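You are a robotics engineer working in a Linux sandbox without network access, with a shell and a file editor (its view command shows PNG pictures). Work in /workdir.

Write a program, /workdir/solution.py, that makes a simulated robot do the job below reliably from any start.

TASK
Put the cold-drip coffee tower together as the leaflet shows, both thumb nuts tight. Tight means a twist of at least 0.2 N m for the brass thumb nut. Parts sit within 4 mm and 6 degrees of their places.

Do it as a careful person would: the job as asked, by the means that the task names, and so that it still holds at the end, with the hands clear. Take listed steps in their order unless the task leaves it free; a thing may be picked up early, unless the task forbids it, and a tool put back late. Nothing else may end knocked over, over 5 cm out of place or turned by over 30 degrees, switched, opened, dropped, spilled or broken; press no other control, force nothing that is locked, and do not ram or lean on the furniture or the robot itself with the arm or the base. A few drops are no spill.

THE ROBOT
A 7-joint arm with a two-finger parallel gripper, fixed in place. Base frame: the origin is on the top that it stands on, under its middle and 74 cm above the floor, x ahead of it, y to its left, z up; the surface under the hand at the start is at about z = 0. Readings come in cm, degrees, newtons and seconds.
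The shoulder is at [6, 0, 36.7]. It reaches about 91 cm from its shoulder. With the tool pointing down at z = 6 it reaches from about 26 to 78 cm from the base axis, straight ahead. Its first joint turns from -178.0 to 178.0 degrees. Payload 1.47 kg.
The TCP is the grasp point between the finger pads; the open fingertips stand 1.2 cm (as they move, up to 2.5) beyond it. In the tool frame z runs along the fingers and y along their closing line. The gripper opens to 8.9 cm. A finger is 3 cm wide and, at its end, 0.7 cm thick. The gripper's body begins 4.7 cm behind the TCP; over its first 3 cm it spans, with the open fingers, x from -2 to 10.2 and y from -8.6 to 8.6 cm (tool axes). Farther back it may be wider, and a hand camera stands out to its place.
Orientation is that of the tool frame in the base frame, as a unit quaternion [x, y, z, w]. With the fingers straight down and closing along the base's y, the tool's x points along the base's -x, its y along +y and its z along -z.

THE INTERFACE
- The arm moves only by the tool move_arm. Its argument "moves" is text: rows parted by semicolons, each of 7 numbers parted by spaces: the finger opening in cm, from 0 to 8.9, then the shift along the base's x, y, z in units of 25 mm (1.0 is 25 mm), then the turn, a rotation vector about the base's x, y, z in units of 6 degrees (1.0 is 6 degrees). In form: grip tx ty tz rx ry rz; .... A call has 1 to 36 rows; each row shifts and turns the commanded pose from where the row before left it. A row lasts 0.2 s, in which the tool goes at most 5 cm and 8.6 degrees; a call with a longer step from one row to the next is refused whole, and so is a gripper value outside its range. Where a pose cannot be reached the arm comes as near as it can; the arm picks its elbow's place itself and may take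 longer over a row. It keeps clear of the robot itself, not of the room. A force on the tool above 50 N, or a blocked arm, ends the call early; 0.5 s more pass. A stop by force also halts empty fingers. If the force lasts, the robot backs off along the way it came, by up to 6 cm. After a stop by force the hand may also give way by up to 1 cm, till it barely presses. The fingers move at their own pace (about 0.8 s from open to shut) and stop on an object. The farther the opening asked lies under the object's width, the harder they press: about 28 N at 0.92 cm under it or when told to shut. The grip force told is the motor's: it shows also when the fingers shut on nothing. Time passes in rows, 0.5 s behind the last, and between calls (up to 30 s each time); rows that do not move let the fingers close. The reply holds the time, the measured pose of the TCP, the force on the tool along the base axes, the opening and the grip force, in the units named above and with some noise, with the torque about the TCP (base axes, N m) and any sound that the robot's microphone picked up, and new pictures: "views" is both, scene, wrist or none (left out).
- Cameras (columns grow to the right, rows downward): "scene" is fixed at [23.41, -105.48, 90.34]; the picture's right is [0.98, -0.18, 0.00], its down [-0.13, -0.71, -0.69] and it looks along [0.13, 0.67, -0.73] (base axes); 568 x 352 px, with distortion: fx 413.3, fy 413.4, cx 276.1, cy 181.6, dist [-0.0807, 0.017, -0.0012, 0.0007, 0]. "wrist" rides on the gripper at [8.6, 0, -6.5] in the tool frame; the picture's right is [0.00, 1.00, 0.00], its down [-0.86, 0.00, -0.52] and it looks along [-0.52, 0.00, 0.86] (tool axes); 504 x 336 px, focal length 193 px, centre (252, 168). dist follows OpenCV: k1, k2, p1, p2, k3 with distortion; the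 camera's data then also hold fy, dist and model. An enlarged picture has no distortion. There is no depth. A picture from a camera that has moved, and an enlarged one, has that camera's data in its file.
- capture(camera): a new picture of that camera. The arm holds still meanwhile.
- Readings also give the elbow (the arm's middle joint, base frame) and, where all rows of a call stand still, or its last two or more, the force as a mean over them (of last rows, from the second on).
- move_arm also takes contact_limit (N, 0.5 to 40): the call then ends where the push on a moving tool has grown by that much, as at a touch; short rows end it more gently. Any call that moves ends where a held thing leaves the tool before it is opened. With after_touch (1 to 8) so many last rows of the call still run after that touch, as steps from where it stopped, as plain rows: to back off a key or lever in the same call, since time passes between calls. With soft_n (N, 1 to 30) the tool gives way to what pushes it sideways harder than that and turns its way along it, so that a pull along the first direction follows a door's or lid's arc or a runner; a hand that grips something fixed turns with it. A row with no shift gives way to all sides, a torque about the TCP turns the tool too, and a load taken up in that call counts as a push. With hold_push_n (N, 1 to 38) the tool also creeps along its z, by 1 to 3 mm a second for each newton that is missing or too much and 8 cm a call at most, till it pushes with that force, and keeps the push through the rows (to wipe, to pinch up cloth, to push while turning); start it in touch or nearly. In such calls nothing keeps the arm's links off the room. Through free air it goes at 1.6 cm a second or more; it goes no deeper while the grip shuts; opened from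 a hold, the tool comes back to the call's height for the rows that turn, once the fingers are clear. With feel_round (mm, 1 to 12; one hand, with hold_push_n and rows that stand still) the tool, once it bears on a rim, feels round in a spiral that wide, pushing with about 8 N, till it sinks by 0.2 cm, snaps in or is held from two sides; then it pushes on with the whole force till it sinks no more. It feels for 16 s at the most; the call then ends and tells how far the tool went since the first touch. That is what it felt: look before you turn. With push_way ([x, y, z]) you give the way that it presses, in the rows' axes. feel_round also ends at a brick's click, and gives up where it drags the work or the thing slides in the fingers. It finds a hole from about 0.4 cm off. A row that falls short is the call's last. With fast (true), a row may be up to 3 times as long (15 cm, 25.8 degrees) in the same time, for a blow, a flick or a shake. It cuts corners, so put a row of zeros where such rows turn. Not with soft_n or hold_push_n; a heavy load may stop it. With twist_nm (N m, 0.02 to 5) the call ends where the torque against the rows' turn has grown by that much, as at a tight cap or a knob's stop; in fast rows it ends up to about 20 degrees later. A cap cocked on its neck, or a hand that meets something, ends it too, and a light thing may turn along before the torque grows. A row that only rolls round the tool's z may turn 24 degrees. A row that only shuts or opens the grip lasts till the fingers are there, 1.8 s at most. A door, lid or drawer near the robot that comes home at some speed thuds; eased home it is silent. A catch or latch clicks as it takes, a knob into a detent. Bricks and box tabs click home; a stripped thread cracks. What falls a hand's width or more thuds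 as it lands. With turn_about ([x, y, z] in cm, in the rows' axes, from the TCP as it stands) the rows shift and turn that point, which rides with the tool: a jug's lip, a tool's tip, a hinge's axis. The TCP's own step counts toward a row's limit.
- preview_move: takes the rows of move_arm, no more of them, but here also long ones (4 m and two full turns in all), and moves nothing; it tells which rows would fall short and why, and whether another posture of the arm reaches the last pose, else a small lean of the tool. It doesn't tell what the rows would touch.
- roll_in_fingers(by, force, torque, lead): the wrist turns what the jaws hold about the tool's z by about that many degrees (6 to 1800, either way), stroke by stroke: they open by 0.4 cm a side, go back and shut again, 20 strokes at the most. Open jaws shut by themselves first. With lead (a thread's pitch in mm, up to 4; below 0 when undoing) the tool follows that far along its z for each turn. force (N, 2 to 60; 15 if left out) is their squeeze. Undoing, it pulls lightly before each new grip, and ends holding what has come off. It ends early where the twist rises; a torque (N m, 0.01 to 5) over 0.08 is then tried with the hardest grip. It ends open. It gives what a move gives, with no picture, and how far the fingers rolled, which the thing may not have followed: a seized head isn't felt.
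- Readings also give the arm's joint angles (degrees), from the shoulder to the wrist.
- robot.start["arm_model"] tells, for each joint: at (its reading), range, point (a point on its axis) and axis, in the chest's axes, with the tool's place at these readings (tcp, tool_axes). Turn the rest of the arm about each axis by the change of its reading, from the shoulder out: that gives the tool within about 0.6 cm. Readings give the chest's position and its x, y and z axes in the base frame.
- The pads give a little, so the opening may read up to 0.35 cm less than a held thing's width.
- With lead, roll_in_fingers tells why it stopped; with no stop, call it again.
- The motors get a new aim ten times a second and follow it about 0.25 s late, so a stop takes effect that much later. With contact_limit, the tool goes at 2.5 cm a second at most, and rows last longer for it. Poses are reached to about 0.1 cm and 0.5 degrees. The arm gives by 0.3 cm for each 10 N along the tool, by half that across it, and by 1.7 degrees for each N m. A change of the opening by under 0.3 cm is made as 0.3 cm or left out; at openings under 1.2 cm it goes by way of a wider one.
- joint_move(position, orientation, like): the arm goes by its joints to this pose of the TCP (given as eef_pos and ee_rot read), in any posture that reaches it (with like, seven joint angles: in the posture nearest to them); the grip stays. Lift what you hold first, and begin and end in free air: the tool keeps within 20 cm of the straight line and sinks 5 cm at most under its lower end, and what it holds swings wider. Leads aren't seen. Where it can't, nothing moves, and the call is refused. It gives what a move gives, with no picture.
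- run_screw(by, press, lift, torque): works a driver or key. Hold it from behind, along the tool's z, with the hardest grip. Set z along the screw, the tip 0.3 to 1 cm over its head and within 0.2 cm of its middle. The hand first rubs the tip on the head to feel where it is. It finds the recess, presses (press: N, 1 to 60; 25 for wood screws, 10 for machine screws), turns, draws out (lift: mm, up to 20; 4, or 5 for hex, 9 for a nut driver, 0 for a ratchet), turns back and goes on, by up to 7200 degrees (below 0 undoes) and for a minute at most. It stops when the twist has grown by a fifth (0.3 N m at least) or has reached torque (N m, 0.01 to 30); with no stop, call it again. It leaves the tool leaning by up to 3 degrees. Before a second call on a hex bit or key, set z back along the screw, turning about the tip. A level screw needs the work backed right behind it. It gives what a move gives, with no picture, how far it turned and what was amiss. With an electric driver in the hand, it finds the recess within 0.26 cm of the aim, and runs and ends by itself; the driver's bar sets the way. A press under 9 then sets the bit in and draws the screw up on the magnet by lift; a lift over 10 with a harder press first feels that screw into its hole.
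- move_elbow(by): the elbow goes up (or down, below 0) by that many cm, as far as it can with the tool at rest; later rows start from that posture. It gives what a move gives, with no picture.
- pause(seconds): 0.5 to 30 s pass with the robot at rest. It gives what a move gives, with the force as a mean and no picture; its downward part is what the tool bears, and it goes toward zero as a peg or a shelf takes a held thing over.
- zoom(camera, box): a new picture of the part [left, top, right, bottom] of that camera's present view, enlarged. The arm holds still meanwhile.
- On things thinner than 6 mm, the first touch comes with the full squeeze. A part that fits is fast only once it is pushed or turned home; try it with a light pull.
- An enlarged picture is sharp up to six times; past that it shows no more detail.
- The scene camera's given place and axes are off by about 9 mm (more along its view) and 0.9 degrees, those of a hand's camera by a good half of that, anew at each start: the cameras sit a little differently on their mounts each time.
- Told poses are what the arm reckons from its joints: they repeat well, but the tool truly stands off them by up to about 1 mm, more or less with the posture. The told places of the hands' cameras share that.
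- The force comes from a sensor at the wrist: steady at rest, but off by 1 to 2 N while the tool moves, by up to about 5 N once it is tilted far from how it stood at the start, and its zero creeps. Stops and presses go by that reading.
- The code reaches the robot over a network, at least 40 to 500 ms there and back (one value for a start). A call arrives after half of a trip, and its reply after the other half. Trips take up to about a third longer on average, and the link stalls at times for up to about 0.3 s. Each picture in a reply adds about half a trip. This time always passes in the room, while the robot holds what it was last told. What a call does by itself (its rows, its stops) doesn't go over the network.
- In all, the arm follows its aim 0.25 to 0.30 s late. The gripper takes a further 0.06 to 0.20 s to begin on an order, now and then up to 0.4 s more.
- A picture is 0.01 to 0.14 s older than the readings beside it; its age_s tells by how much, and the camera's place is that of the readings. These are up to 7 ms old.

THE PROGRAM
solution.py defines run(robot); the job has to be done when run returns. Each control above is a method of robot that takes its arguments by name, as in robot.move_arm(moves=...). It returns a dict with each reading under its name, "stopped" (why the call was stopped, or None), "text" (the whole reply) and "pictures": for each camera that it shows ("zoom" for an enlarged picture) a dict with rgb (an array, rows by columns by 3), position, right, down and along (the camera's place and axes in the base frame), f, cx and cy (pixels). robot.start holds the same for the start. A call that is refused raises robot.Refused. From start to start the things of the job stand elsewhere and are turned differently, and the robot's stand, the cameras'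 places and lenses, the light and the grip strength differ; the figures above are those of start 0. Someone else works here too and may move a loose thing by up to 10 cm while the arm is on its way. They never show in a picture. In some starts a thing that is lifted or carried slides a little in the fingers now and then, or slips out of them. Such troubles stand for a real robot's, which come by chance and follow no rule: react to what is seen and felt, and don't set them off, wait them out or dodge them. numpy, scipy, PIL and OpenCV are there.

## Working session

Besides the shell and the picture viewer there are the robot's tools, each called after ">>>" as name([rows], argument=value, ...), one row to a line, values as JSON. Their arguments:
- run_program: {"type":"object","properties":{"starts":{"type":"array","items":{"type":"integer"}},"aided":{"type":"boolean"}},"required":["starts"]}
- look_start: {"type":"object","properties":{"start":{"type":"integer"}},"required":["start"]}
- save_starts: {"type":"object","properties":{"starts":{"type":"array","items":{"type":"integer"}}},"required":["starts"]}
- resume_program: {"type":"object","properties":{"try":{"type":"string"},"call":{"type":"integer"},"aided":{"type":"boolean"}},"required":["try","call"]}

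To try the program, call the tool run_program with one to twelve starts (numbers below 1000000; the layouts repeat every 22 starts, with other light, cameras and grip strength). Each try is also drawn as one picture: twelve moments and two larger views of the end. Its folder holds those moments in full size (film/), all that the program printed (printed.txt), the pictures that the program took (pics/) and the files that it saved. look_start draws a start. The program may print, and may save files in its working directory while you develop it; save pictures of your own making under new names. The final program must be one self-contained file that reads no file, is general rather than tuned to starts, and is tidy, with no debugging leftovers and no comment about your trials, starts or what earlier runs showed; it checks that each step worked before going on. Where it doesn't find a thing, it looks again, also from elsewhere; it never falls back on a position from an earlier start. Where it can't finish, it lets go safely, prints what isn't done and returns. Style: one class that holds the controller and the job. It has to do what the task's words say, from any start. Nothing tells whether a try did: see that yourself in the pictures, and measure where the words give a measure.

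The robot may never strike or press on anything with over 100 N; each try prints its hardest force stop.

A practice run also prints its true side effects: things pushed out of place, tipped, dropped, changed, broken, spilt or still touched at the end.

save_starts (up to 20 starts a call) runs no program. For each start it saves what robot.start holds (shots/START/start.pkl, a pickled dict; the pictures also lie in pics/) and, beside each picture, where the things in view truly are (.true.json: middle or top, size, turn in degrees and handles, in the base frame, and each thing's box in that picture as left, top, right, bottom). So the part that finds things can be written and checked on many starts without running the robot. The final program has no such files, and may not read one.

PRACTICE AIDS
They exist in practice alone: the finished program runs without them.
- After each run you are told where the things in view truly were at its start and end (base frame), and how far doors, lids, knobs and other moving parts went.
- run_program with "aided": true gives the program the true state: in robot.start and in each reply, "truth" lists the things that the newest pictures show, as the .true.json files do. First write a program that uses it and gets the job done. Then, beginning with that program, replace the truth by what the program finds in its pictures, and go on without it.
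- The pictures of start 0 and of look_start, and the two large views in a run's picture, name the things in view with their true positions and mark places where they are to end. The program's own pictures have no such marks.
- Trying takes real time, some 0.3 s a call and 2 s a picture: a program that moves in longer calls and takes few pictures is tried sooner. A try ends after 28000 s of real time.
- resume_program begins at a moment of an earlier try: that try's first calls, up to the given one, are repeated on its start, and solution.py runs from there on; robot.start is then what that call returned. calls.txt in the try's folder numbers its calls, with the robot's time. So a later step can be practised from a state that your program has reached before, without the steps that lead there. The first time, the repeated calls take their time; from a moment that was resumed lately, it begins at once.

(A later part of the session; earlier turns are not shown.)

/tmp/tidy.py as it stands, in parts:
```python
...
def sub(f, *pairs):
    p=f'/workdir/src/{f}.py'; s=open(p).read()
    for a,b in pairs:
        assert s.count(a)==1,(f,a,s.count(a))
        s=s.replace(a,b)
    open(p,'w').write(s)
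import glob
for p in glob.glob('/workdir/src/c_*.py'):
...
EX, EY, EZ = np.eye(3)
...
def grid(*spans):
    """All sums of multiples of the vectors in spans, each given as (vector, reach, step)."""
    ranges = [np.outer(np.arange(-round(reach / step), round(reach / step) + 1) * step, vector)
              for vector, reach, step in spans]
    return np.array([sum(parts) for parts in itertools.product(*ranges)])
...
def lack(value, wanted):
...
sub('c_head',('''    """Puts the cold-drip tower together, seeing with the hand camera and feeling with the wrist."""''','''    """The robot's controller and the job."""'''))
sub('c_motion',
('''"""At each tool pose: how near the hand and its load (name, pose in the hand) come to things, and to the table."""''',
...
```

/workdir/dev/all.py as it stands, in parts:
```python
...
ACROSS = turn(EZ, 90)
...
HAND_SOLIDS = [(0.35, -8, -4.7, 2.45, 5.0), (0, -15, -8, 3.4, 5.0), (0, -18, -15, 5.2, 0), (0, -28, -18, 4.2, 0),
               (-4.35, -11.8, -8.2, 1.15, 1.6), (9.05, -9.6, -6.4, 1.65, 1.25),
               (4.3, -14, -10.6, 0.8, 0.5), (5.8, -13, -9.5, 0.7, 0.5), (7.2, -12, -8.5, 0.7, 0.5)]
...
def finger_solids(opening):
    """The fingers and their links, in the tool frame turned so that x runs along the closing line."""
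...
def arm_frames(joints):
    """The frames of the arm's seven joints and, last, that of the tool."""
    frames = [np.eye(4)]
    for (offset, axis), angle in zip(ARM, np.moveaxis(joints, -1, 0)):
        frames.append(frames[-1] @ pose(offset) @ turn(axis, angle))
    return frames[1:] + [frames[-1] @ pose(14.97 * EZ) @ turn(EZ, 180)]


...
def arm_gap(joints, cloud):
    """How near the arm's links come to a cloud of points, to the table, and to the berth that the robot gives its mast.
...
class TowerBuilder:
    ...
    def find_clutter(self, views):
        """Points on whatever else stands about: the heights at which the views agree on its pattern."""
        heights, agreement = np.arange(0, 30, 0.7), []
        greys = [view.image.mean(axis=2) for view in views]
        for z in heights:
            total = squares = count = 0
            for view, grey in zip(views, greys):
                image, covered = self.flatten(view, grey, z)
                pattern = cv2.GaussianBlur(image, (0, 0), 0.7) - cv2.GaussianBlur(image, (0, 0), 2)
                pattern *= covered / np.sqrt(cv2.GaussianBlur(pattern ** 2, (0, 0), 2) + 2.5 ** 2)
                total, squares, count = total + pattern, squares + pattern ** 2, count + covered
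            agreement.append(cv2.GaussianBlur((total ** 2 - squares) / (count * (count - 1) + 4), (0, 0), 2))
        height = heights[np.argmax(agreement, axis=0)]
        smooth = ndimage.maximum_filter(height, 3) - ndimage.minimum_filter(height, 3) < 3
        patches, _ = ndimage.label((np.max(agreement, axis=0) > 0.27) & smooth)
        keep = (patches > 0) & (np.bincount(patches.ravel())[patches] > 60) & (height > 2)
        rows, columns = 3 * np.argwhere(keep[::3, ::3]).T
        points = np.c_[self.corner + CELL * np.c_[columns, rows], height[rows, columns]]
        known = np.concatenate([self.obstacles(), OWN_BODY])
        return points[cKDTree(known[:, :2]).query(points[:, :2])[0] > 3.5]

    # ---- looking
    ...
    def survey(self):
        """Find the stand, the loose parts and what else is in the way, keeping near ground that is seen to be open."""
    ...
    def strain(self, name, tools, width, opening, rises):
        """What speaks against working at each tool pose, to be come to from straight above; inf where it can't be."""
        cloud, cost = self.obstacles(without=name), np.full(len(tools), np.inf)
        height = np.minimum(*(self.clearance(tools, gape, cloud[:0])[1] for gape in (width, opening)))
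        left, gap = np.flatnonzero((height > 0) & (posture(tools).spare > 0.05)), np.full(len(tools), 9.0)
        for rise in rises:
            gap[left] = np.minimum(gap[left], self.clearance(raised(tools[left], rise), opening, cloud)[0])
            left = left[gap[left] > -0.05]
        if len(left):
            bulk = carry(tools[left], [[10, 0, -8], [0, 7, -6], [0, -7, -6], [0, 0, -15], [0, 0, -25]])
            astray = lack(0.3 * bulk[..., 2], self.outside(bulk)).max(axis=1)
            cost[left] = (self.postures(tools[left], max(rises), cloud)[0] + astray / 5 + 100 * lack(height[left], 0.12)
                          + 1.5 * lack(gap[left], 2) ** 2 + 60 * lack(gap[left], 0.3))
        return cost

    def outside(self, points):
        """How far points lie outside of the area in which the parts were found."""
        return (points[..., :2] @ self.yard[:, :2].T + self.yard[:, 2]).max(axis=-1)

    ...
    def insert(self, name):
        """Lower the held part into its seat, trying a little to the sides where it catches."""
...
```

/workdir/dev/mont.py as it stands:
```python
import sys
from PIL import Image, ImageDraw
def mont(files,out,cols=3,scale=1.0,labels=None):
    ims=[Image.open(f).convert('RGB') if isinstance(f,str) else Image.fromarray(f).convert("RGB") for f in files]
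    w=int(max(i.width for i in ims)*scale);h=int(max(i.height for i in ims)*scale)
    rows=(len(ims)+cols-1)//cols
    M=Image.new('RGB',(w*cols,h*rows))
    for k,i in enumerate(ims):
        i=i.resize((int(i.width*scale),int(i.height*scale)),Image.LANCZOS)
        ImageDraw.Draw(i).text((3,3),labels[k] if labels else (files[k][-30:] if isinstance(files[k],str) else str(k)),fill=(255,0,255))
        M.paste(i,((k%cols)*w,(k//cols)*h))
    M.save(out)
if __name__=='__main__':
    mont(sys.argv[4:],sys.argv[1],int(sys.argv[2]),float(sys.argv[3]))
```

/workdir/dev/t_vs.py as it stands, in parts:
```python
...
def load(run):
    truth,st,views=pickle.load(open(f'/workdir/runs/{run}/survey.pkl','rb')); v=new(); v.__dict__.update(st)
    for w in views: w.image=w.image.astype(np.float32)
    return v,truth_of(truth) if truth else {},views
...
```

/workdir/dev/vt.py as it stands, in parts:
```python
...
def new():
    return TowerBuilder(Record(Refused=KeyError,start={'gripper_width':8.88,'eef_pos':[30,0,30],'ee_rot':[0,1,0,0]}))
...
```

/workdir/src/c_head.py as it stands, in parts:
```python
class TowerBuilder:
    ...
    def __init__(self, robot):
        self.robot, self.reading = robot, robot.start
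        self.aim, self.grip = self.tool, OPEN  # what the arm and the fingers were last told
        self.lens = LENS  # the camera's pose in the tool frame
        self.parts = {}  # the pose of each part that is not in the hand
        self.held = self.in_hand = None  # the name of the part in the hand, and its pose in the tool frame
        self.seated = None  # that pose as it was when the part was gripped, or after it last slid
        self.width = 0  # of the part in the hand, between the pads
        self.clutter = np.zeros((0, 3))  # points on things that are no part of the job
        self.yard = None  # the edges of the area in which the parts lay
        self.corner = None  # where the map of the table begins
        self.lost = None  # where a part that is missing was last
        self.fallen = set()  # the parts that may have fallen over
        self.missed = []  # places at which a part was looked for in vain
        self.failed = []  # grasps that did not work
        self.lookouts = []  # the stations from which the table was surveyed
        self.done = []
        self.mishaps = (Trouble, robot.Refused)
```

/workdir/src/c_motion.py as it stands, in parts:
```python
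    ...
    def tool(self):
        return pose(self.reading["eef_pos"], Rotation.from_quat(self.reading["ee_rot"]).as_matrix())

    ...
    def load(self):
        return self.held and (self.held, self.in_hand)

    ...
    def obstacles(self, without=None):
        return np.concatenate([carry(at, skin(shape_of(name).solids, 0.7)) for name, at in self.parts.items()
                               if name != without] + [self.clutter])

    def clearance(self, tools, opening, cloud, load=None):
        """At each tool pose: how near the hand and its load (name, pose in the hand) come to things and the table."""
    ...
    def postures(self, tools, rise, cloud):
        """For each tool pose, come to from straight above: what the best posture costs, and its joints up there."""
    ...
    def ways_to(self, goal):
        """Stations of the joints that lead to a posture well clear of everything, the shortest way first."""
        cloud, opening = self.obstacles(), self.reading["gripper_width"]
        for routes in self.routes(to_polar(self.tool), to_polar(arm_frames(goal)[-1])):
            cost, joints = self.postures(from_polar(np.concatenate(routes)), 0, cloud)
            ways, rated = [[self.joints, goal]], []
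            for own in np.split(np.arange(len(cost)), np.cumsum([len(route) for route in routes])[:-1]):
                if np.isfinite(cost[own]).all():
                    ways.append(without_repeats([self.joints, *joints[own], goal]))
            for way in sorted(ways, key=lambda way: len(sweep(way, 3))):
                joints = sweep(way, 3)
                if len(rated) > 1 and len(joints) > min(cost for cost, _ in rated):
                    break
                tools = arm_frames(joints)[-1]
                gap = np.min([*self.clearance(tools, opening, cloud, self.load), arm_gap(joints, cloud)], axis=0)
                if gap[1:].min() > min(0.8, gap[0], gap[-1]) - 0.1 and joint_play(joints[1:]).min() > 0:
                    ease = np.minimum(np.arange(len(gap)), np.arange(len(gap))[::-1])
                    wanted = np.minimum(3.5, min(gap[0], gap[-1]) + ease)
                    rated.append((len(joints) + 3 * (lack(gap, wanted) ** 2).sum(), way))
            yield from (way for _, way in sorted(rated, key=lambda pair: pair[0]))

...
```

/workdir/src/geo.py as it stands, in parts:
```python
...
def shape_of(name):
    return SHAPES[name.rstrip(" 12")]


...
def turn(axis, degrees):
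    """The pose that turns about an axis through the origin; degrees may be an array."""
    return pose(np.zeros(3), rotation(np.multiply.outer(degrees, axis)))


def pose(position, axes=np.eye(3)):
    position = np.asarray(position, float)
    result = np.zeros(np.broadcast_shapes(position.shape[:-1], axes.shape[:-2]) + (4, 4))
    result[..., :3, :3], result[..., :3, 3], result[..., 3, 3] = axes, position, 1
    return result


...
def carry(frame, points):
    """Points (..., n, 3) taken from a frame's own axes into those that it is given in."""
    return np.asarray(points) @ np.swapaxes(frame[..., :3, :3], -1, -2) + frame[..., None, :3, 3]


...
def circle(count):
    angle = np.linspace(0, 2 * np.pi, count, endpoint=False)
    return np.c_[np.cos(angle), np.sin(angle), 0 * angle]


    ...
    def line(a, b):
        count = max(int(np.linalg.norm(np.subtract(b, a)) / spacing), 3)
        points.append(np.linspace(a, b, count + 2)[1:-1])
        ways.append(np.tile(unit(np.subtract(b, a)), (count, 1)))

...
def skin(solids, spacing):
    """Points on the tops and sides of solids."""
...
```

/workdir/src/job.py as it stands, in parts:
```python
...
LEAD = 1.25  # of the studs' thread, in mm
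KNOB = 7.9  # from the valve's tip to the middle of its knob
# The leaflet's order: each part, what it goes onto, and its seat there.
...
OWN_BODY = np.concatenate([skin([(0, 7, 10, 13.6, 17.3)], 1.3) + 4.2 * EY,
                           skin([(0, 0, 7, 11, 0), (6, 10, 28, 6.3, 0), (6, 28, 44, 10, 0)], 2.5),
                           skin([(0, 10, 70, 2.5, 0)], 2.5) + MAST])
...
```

View /workdir/runs/033_start21/film.png

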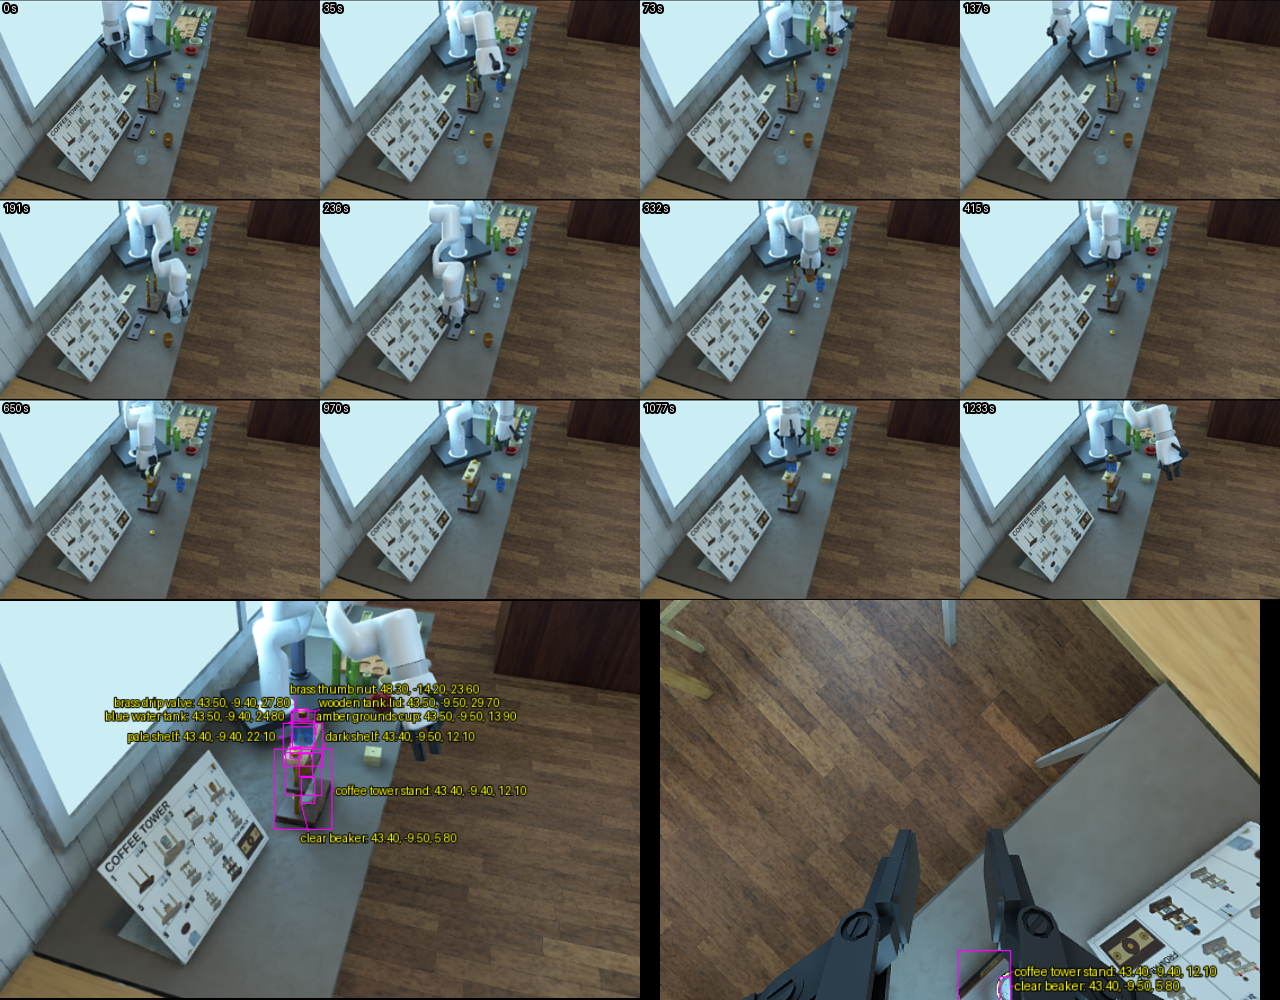

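```bash
cd /workdir && sed -n 452,461p runs/033_start21/raw.txt | sed -e "s/'orientation': \[[^]]*\]//; s/\(\.[0-9]\)[0-9]\{4,\}/\1/g" | cut -c1-330; cat > dev/t_hit.py <<'E'
import sys; sys.path.insert(0,'/workdir/dev')
from vt import *
n,st=pickle.load(open(sys.argv[1],'rb')); v=new(); v.__dict__.update(st)
j=np.array(eval(sys.argv[2])); fr=arm_frames(j); tool=fr[-1]
print(tool.round(2)); print('gap',v.clearance(tool[None],3.2,v.obstacles()), arm_gap(j[None],v.obstacles()))
im=np.full((900,900,3),255,np.uint8); P=lambda p:(int(450-p[1]*6),int(700-p[0]*6))
for p in v.clutter[np.argsort(v.clutter[:,2])]: cv2.circle(im,P(p),3,tuple(int(c) for c in cv2.applyColorMap(np.uint8([[p[2]*8]]),cv2.COLORMAP_JET)[0,0]),-1)
for name,at in v.parts.items():
    for p in carry(at,skin(shape_of(name).solids,1)): cv2.circle(im,P(p),1,(0,120,0),-1)
for p in OWN_BODY: cv2.circle(im,P(p),1,(150,150,150),-1)
for p in carry(tool,skin(HAND_SOLIDS,1.5)): cv2.circle(im,P(p),1,(255,0,255),-1)
for p in carry(tool@ACROSS,skin(finger_solids(3.2),.7)): cv2.circle(im,P(p),1,(0,0,0),-1)
for a,b in zip(fr,fr[1:]): cv2.line(im,P(a[:3,3]),P(b[:3,3]),(0,0,0),2)
cv2.imwrite('/workdir/v/a.png',im[100:800,200:900])
E
rm -f v/a.png; python3 dev/t_hit.py runs/033_start21/ck_453_valve.pkl "[-26.4,-3.6,-17.4,140.7,-88.6,21.1,35.6]"; ls runs/033_start21/film | head -30; ls runs/033_start21/pics | head -30 | tr '\n' ' '
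```

```text
strokes: 7
374 roll_in_fingers {'by': 1000, 'torque': 0.23, 'lead': 1.25} {'time': 951.7, 'eef_pos': [38.61, -4.69, 25.48], 'contact_force': [-0.1, 0.5, -0.5], 'moment': [-0.08, -0.01, 0.0], 'gripper_width': 4.12, 'gripper_force': 0.2, 'joint angles': [-27.3, -21.9, 18.5, 149.9, 9.0, 52.8, 23.8], 'stopped': 'the twist at the wrist rose to 
eef_pos: [38.61, -4.69, 25.48]
ee_rot: [0.941, -0.337, -0.012, -0.002]
contact_force: [-0.1, 0.5, -0.5]
mean force: [0.06, 0.43, -0.45]
moment: [-0.08, -0.01, 0.0]
gripper_width: 4.12
gripper_force: 0.2
joint angles: [-27.3, -21.9, 18.5, 149.9, 9.0, 52.8, 23.8]
[[  0.97  -0.08   0.21  40.9 ]
 [  0.09  -0.72  -0.68 -35.67]
 [  0.21   0.69  -0.7   27.39]
 [  0.     0.     0.     1.  ]]
gap (array([4.02071821]), array([9.])) [4.]
00_0s.png
01_35s.png
02_73s.png
03_137s.png
04_191s.png
05_236s.png
06_332s.png
07_415s.png
08_650s.png
09_970s.png
10_1077s.png
11_1233s.png
000_scene.json 000_scene.png 000_wrist.json 000_wrist.png 008_wrist.json 008_wrist.png 012_wrist.json 012_wrist.png 015_wrist.json 015_wrist.png 020_wrist.json 020_wrist.png 024_wrist.json 024_wrist.png 028_wrist.json 028_wrist.png 031_wrist.json 031_wrist.png 035_wrist.json 035_wrist.png 036_zoom.json 036_zoom.png 040_wrist.json 040_wrist.png 041_zoom.json 041_zoom.png 045_wrist.json 045_wrist.png 046_zoom.json 046_zoom.png 
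```

View /workdir/v/a.png

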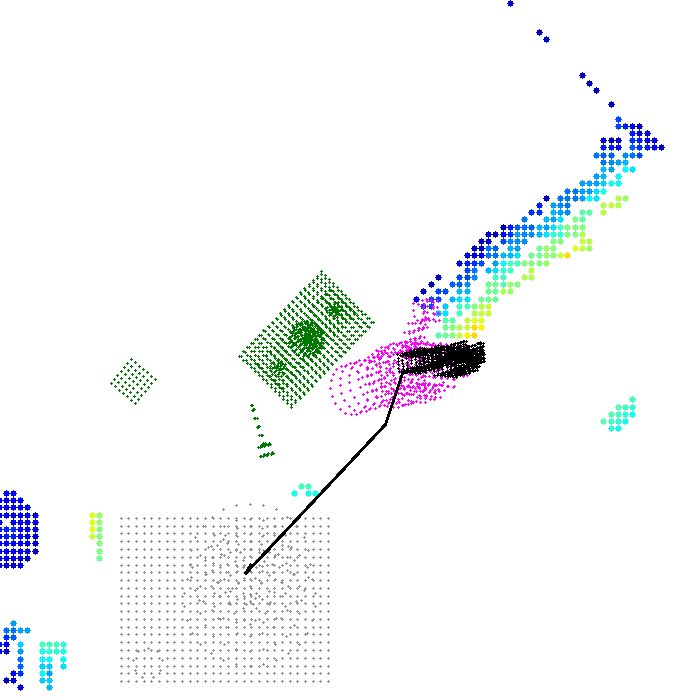

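```bash
cd /workdir && python3 - <<'E'
import json,glob
for f in sorted(glob.glob('shots/*/pics/000_*.true.json')):
    for t in json.load(open(f))['things']:
        if 'leaf' in t['name']: print(f.split('/')[1],f[-16:-10],{k:v for k,v in t.items() if k in('centre','size','yaw','tilt')})
E
ls runs/*/survey.pkl | tr '\n' ' ' | sed 's/runs\///g; s/\/survey.pkl//g'; ls dev
```

```text
10 _scene {'centre': [78.5, -9.1, 13.3], 'size': [42.0, 19.3, 26.5], 'yaw': -175.0, 'tilt': 0}
10 _wrist {'centre': [78.5, -9.1, 13.3], 'size': [42.0, 19.3, 26.5], 'yaw': -175.0, 'tilt': 0}
15 _scene {'centre': [73.0, -23.8, 13.3], 'size': [42.0, 19.3, 26.5], 'yaw': 173.0, 'tilt': 0}
15 _wrist {'centre': [73.0, -23.8, 13.3], 'size': [42.0, 19.3, 26.5], 'yaw': 173.0, 'tilt': 0}
3 _scene {'centre': [70.7, -8.2, 13.3], 'size': [42.0, 19.3, 26.5], 'yaw': -171.0, 'tilt': 0}
3 _wrist {'centre': [70.7, -8.2, 13.3], 'size': [42.0, 19.3, 26.5], 'yaw': -171.0, 'tilt': 0}
4 _scene {'centre': [38.5, -57.3, 13.3], 'size': [42.0, 19.3, 26.5], 'yaw': 128.0, 'tilt': 0}
4 _wrist {'centre': [38.5, -57.3, 13.3], 'size': [42.0, 19.3, 26.5], 'yaw': 128.0, 'tilt': 0}
8 _scene {'centre': [77.1, -5.4, 13.3], 'size': [42.0, 19.3, 26.5], 'yaw': -177.0, 'tilt': 0}
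8 _wrist {'centre': [77.1, -5.4, 13.3], 'size': [42.0, 19.3, 26.5], 'yaw': -177.0, 'tilt': 0}
012_start12 013_start11 013_start12 013_start2 013_start6 015_start12 015_start2 016_start2 016_start6 020_start11 020_start12 020_start2 020_start6 022_start1 022_start12 022_start2 022_start6 024_start0 024_start12 024_start17 024_start3 024_start6 024_start7 024_start9 027_start0 027_start13 028_start18 028_start19 028_start6 029_start0 029_start13 031_start0 031_start13 031_start17 031_start4 031_start5 031_start8 032_start10 032_start11 032_start15 032_start16 032_start18 032_start19 032_start27 033_start20 033_start21 033_start25 033_start29 033_start49 __pycache__
all.py
build.py
bundle.py
dims.py
exp1.py
fv.py
fz.py
hook.py
kin.py
lib0.py
mont.py
ov.py
plan.py
resume
stats.py
sum.sh
t_b.py
t_cov.py
t_find.py
t_find2.py
t_find3.py
t_find4.py
t_find5.py
t_gap.py
t_held.py
t_held2.py
t_hit.py
t_ik.py
t_ins.py
t_null.py
t_p2.py
t_pl.py
t_plan.py
t_pole.py
t_ref.py
t_s.py
t_side.py
t_st.py
t_v.py
t_v0.py
t_v13.py
t_vs.py
t_w.py
t_way.py
undefined.py
vt.py
x_arm.py
x_dims.py
x_drop.py
x_drop2.py
x_jm.py
x_ref.py
x_torque.py
```

```bash
cd /workdir && cat > dev/t_cl.py <<'E'
import sys; sys.path.insert(0,'/workdir/dev')
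from vt import *
RUNS='031_start0 022_start1 022_start2 033_start25 031_start4 031_start5 028_start6 033_start29 031_start8 024_start9 032_start10 032_start11 024_start12 031_start13 032_start15 032_start16 031_start17 032_start18 032_start19 033_start20 033_start21'.split()
def load(r):
    tr,st,views=pickle.load(open(f'/workdir/runs/{r}/survey.pkl','rb')); v=new(); v.__dict__.update(st)
    for w in views: w.image=w.image.astype(np.float32)
    return v,views,tr
def plot(v,cl,k=2.2):
    im=np.full((300,330,3),255,np.uint8); P=lambda p:(int(165-p[1]*k),int(250-p[0]*k))
    for p in cl[np.argsort(cl[:,2])]: cv2.circle(im,P(p),1,tuple(int(c) for c in cv2.applyColorMap(np.uint8([[min(p[2]*8,255)]]),cv2.COLORMAP_JET)[0,0][::-1]),-1)
    for name,at in v.parts.items():
        for p in carry(at,skin(shape_of(name).solids,1)): im[P(p)[::-1]]=(0,0,0)
    for p in OWN_BODY: im[P(p)[::-1]]=150
    return im
if __name__=='__main__':
    ims=[]
    for r in RUNS:
        v,views,tr=load(r); cl=v.find_clutter(views); ims.append(plot(v,cl)); pickle.dump(cl,open(f'/tmp/cl_{r}.pkl','wb'))
    mont(ims,'/workdir/v/a.png',6,0.8,RUNS)
E
rm -f v/a.png; time python3 dev/t_cl.py
```

```text
Traceback (most recent call last):
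  File "/workdir/dev/t_cl.py", line 18, in <module>
    v,views,tr=load(r); cl=v.find_clutter(views); ims.append(plot(v,cl)); pickle.dump(cl,open(f'/tmp/cl_{r}.pkl','wb'))
                                                             ~~~~^^^^^^
  File "/workdir/dev/t_cl.py", line 12, in plot
    for p in carry(at,skin(shape_of(name).solids,1)): im[P(p)[::-1]]=(0,0,0)
                                                      ~~^^^^^^^^^^^^
IndexError: index 338 is out of bounds for axis 1 with size 330

real	0m15.339s
user	0m17.071s
sys	0m1.703s
```

View /workdir/v/a.png

```text
The path /workdir/v/a.png does not exist. Please provide a valid path.
```

```bash
cd /workdir && sed -i 's/im\[P(p)\[::-1\]\]=(0,0,0)/cv2.circle(im,P(p),0,(0,0,0))/; s/im\[P(p)\[::-1\]\]=150/cv2.circle(im,P(p),0,(150,150,150))/; s/k=2.2/k=1.8/' dev/t_cl.py; rm -f v/a.png; time python3 dev/t_cl.py
```

```text
real	1m56.282s
user	2m11.046s
sys	0m10.992s
```

View /workdir/v/a.png

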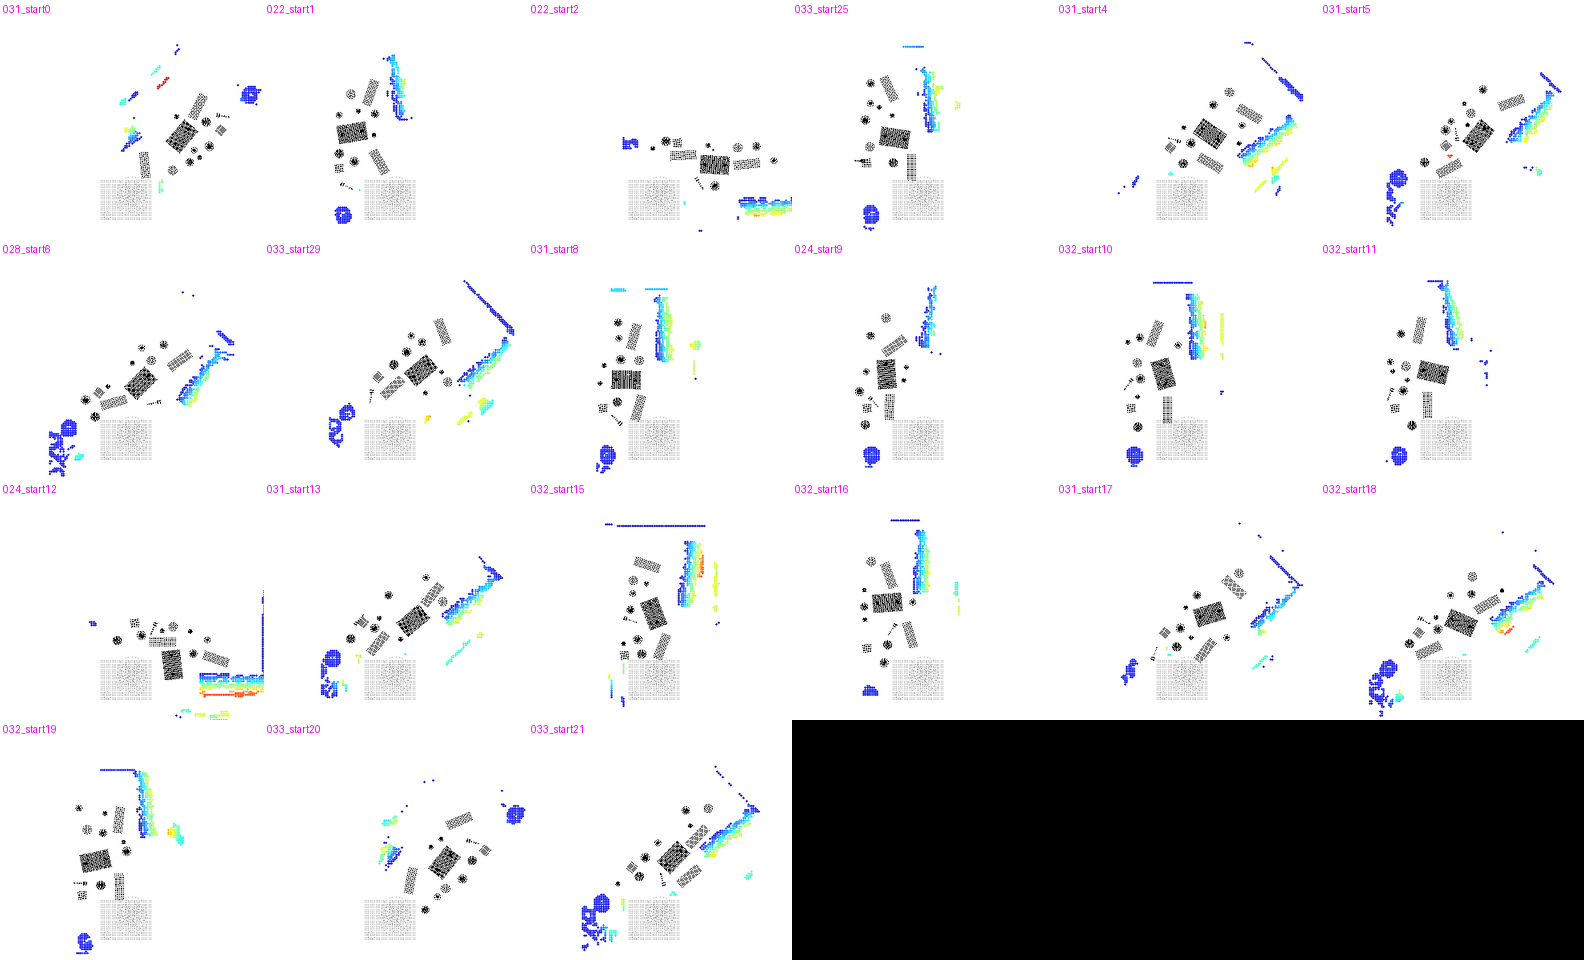

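```bash
cd /workdir && cat > /tmp/e.py <<'E'
exec(open('/tmp/tidy.py').read().split('import glob')[0])
sub('job',('''KNOB = 7.9''','''LEAFLET = Record(width=42, height=27, lean=0.5)  # lean: how far it goes back for each cm that it rises
KNOB = 7.9'''))
sub('c_find',('''        known = np.concatenate([self.obstacles(), OWN_BODY])
        return points[cKDTree(known[:, :2]).query(points[:, :2])[0] > 3.5]
''','''        known = cKDTree(np.concatenate([self.obstacles(), OWN_BODY])[:, :2])
        points = points[known.query(points[:, :2])[0] > 3.5]
        sheet = self.find_leaflet(points[points[:, 2] > 5])
        return np.r_[points, sheet[known.query(sheet[:, :2])[0] > 3.5]]

    def find_leaflet(self, points):
        """Points all over the leaflet, which shows only in patches: the slanted sheet that holds most given points."""
        seen, back = points[:0], EX
        for way in circle(180) if len(points) else ():
            feet = points @ (way - LEAFLET.lean * EZ)
            near = np.abs(feet[:, None] - feet) < 0.8
            if near.sum(axis=1).max() > len(seen):
                seen, back = points[near[near.sum(axis=1).argmax()]], way
        if len(seen) < 20 or np.ptp(seen[:, 2]) < 4:
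            return points[:0]
        aside, up = np.cross(EZ, back), EZ + LEAFLET.lean * back
        first, last = np.percentile(seen @ aside, (2, 98))
        middle = ((first + last) / 2 * aside + np.median(seen @ (back - LEAFLET.lean * EZ)) * back
                  + LEAFLET.height / 2 * up)
        half = np.clip(last - first, 0, LEAFLET.width) / 2
        sheet = middle + grid((aside, LEAFLET.width - half + 1, 1.2), (up, LEAFLET.height / 2, 1.2))
        return sheet[(np.abs((sheet - middle) @ aside) < half + 3) | (self.outside(sheet) > 3)]
'''))
E
python3 /tmp/e.py; cat > dev/t_cl2.py <<'E'
import sys; sys.path.insert(0,'/workdir/dev')
from t_cl import *
TRUE={'032_start10':(78.5,-9.1,-175),'032_start15':(73,-23.8,173),'033_start25':(70.7,-8.2,-171),'031_start4':(38.5,-57.3,128),'031_start8':(77.1,-5.4,-177),'033_start20':(37,16.2,-37),'033_start21':(56.4,-48.1,129)}
ims=[]
for r in RUNS:
    tr,st,views=pickle.load(open(f'/workdir/runs/{r}/survey.pkl','rb')); v=new(); v.__dict__.update(st)
    cl=pickle.load(open(f'/tmp/cl_{r}.pkl','rb')); sh=v.find_leaflet(cl[cl[:,2]>5]); im=plot(v,np.r_[cl,sh]); ims.append(im)
    for t in tr or []:
        if 'leaf' in t['name']: TRUE[r]=(*t['centre'][:2],t['yaw'])
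    if r in TRUE:
        x,y,a=TRUE[r]; c=carry(pose([x,y,0])@turn(EZ,a),[[21,9.65,0],[-21,9.65,0],[-21,-9.65,0],[21,-9.65,0]])
        cv2.polylines(im,[np.array([(int(165-p[1]*1.8),int(250-p[0]*1.8)) for p in c])],True,(255,0,255),1)
    print(r,len(cl),len(sh),end='; ')
mont(ims,'/workdir/v/a.png',6,0.8,RUNS)
E
rm -f v/a.png; python3 dev/t_cl2.py
```

```text
031_start0 198 851; 022_start1 242 943; 022_start2 333 943; 033_start25 303 897; 031_start4 388 851; 031_start5 395 897; 028_start6 450 897; 033_start29 472 897; 031_start8 404 851; 024_start9 216 897; 032_start10 385 851; 032_start11 295 943; 024_start12 474 851; 031_start13 435 851; 032_start15 407 851; 032_start16 289 897; 031_start17 239 943; 032_start18 472 851; 032_start19 368 851; 033_start20 201 1403; 033_start21 503 851; 
```

View /workdir/v/a.png

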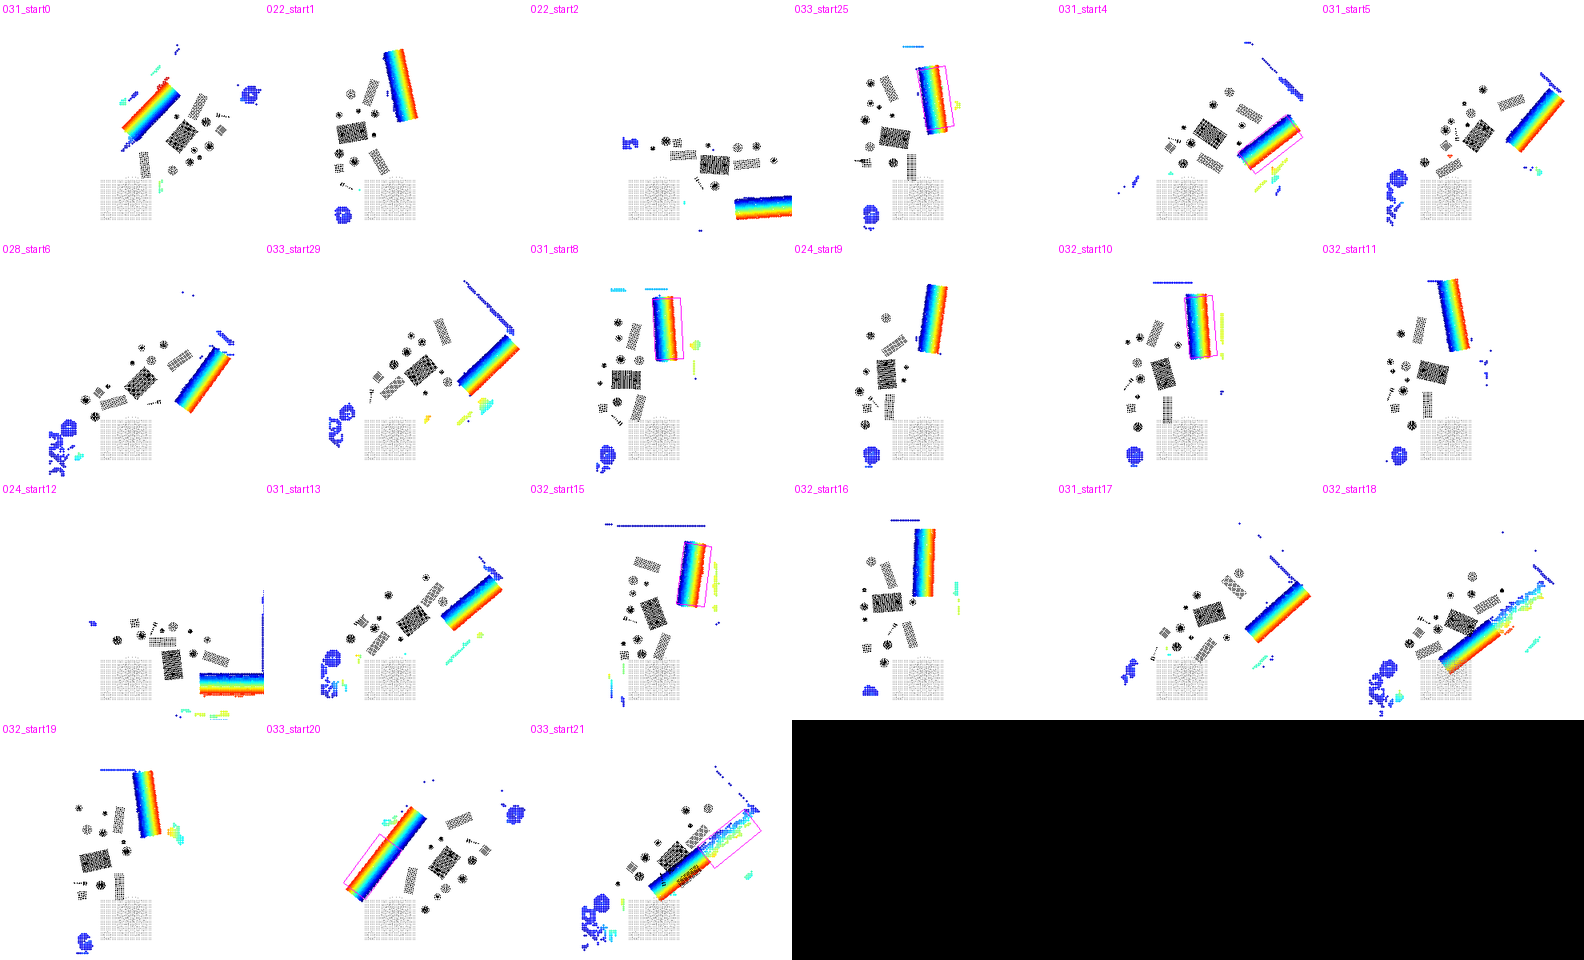

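```bash
cd /workdir && cat > /tmp/e.py <<'E'
exec(open('/tmp/tidy.py').read().split('import glob')[0])
sub('c_find',('''        seen, back = points[:0], EX
''','''        seen, back = points[:0], EX
        neighbours = np.linalg.norm((points[:, None] - points)[..., :2], axis=2) < LEAFLET.width / 2 + 1
'''),('''            near = np.abs(feet[:, None] - feet) < 0.8
''','''            near = neighbours & (np.abs(feet[:, None] - feet) < 0.8)
'''),('''        half = np.clip(last - first, 0, LEAFLET.width) / 2
''','''        half = min(last - first, LEAFLET.width) / 2
'''))
E
python3 /tmp/e.py; sed -i "s/mont(ims,'\/workdir\/v\/a.png',6,0.8,RUNS)/mont(ims,'\/workdir\/v\/a.png',7,0.6,RUNS)/" dev/t_cl2.py; rm -f v/a.png; python3 dev/t_cl2.py >/dev/null
```

```text
(no output)
```

View /workdir/v/a.png

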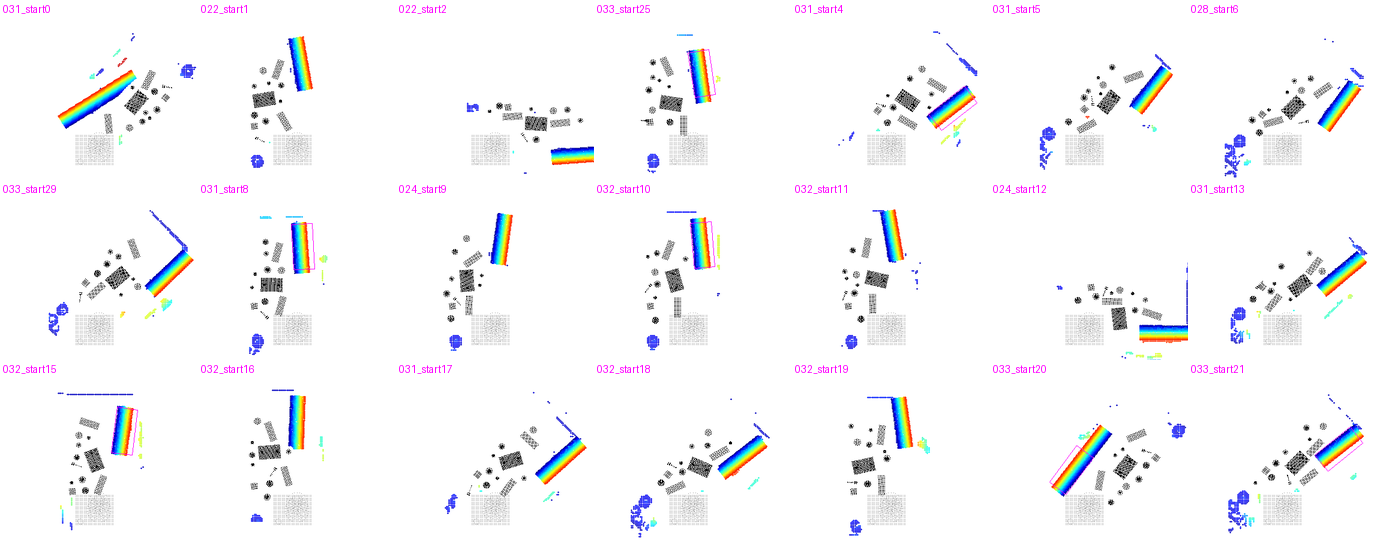

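```bash
cd /workdir && cat > /tmp/e.py <<'E'
exec(open('/tmp/tidy.py').read().split('import glob')[0])
s=open('/workdir/src/c_find.py').read()
i=s.index('        aside, up = np.cross(EZ, back)')
s=s[:i]+'''        aside, up = np.cross(EZ, back), EZ + LEAFLET.lean * back
        aside *= np.sign((seen.mean(axis=0) - self.parts["stand"][:3, 3]) @ aside)  # its far end may be out of view
        middle = ((np.percentile(seen @ aside, 2) + LEAFLET.width / 2 - 1) * aside + LEAFLET.height / 2 * up
                  + np.median(seen @ (back - LEAFLET.lean * EZ)) * back)
        return middle + grid((aside, LEAFLET.width / 2 + 2, 1.2), (up, LEAFLET.height / 2, 1.2))
'''
open('/workdir/src/c_find.py','w').write(s)
sub('c_motion',('''                    rated.append((len(joints) + 3 * (lack(gap, wanted) ** 2).sum(), way))
''','''                    astray = self.astray(tools) * np.clip(ease / 4, 0, 1)
                    rated.append((len(joints) + 3 * (lack(gap, wanted) ** 2).sum() + astray.sum() / 3, way))
'''))
sub('c_plan',('''            bulk = carry(tools[left], [[10, 0, -8], [0, 7, -6], [0, -7, -6], [0, 0, -15], [0, 0, -25]])
            astray = lack(0.3 * bulk[..., 2], self.outside(bulk)).max(axis=1)
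            cost[left] = (self.postures(tools[left], max(rises), cloud)[0] + astray / 5 + 100 * lack(height[left], 0.12)
                          + 1.5 * lack(gap[left], 2) ** 2 + 60 * lack(gap[left], 0.3))
        return cost
''','''            cost[left] = (self.postures(tools[left], max(rises), cloud)[0] + self.astray(tools[left]) / 5
                          + 100 * lack(height[left], 0.12) + 1.5 * lack(gap[left], 2) ** 2 + 60 * lack(gap[left], 0.3))
        return cost

    def astray(self, tools):
        """How far the hand reaches, low down, out of the area of the parts, to where unseen things may stand."""
        bulk = carry(tools, [[0, 0, 0], [10, 0, -8], [0, 7, -6], [0, -7, -6], [0, 0, -15], [0, 0, -25]])
        return np.minimum(lack(0.3 * bulk[..., 2], self.outside(bulk)), lack(bulk[..., 2], 33)).max(axis=1)
'''))
sub('c_head',('''        self.yard = None  # the edges of the area in which the parts lay
''','''        self.yard = np.zeros((1, 3))  # the edges of the area in which the parts lay
'''))
E
python3 /tmp/e.py; rm -f v/a.png; python3 dev/t_cl2.py >/dev/null; cat dev/t_way.py | head -30
```

```text
import sys,re; sys.path.insert(0,'/workdir/dev')
from fv import *
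_f=lambda a,d=0:'['+' '.join(f'{v:.{d}f}' for v in np.ravel(a))+']'
def at(run,call):
    f=[f for f in sorted(glob.glob(f'/workdir/runs/{run}/fit/*')) if int(f.split('/')[-1][:4])<=call][-1]; v,d=loadfit(f)
    for l in open(f'/workdir/runs/{run}/raw.txt'):
        if int(l.split()[0])>call: break
        m=re.search(r"'gripper_width': ([0-9.]*).*'joint angles': (\[[^\]]*\])",l)
        if m: j=np.array(eval(m.group(2))); w=float(m.group(1))
    T=arm_frames(j)[-1]; v.reading={'joint angles':j,'gripper_width':w,'eef_pos':T[:3,3],'ee_rot':Rotation.from_matrix(T[:3,:3]).as_quat()}; v.aim=T
    return v
if __name__=='__main__':
    v=at(sys.argv[1],int(sys.argv[2])); goal=from_polar(eval(sys.argv[3])); rise=float(sys.argv[4]); cloud=v.obstacles()
    c,j=v.postures(goal[None],rise,cloud); print('now',_f(v.joints),'goal',_f(j[0]),c)
    for n,J in (('now',v.joints[None]),('goal',j)): print(n,v.clearance(arm_frames(J)[-1],v.reading['gripper_width'],cloud,v.load),arm_gap(J,cloud),arm_gap(J,cloud[:1]),joint_play(J))
    t=time.time(); w=next(v.ways_to(j[0]),None); print(None if w is None else [_f(x) for x in w],time.time()-t)
```

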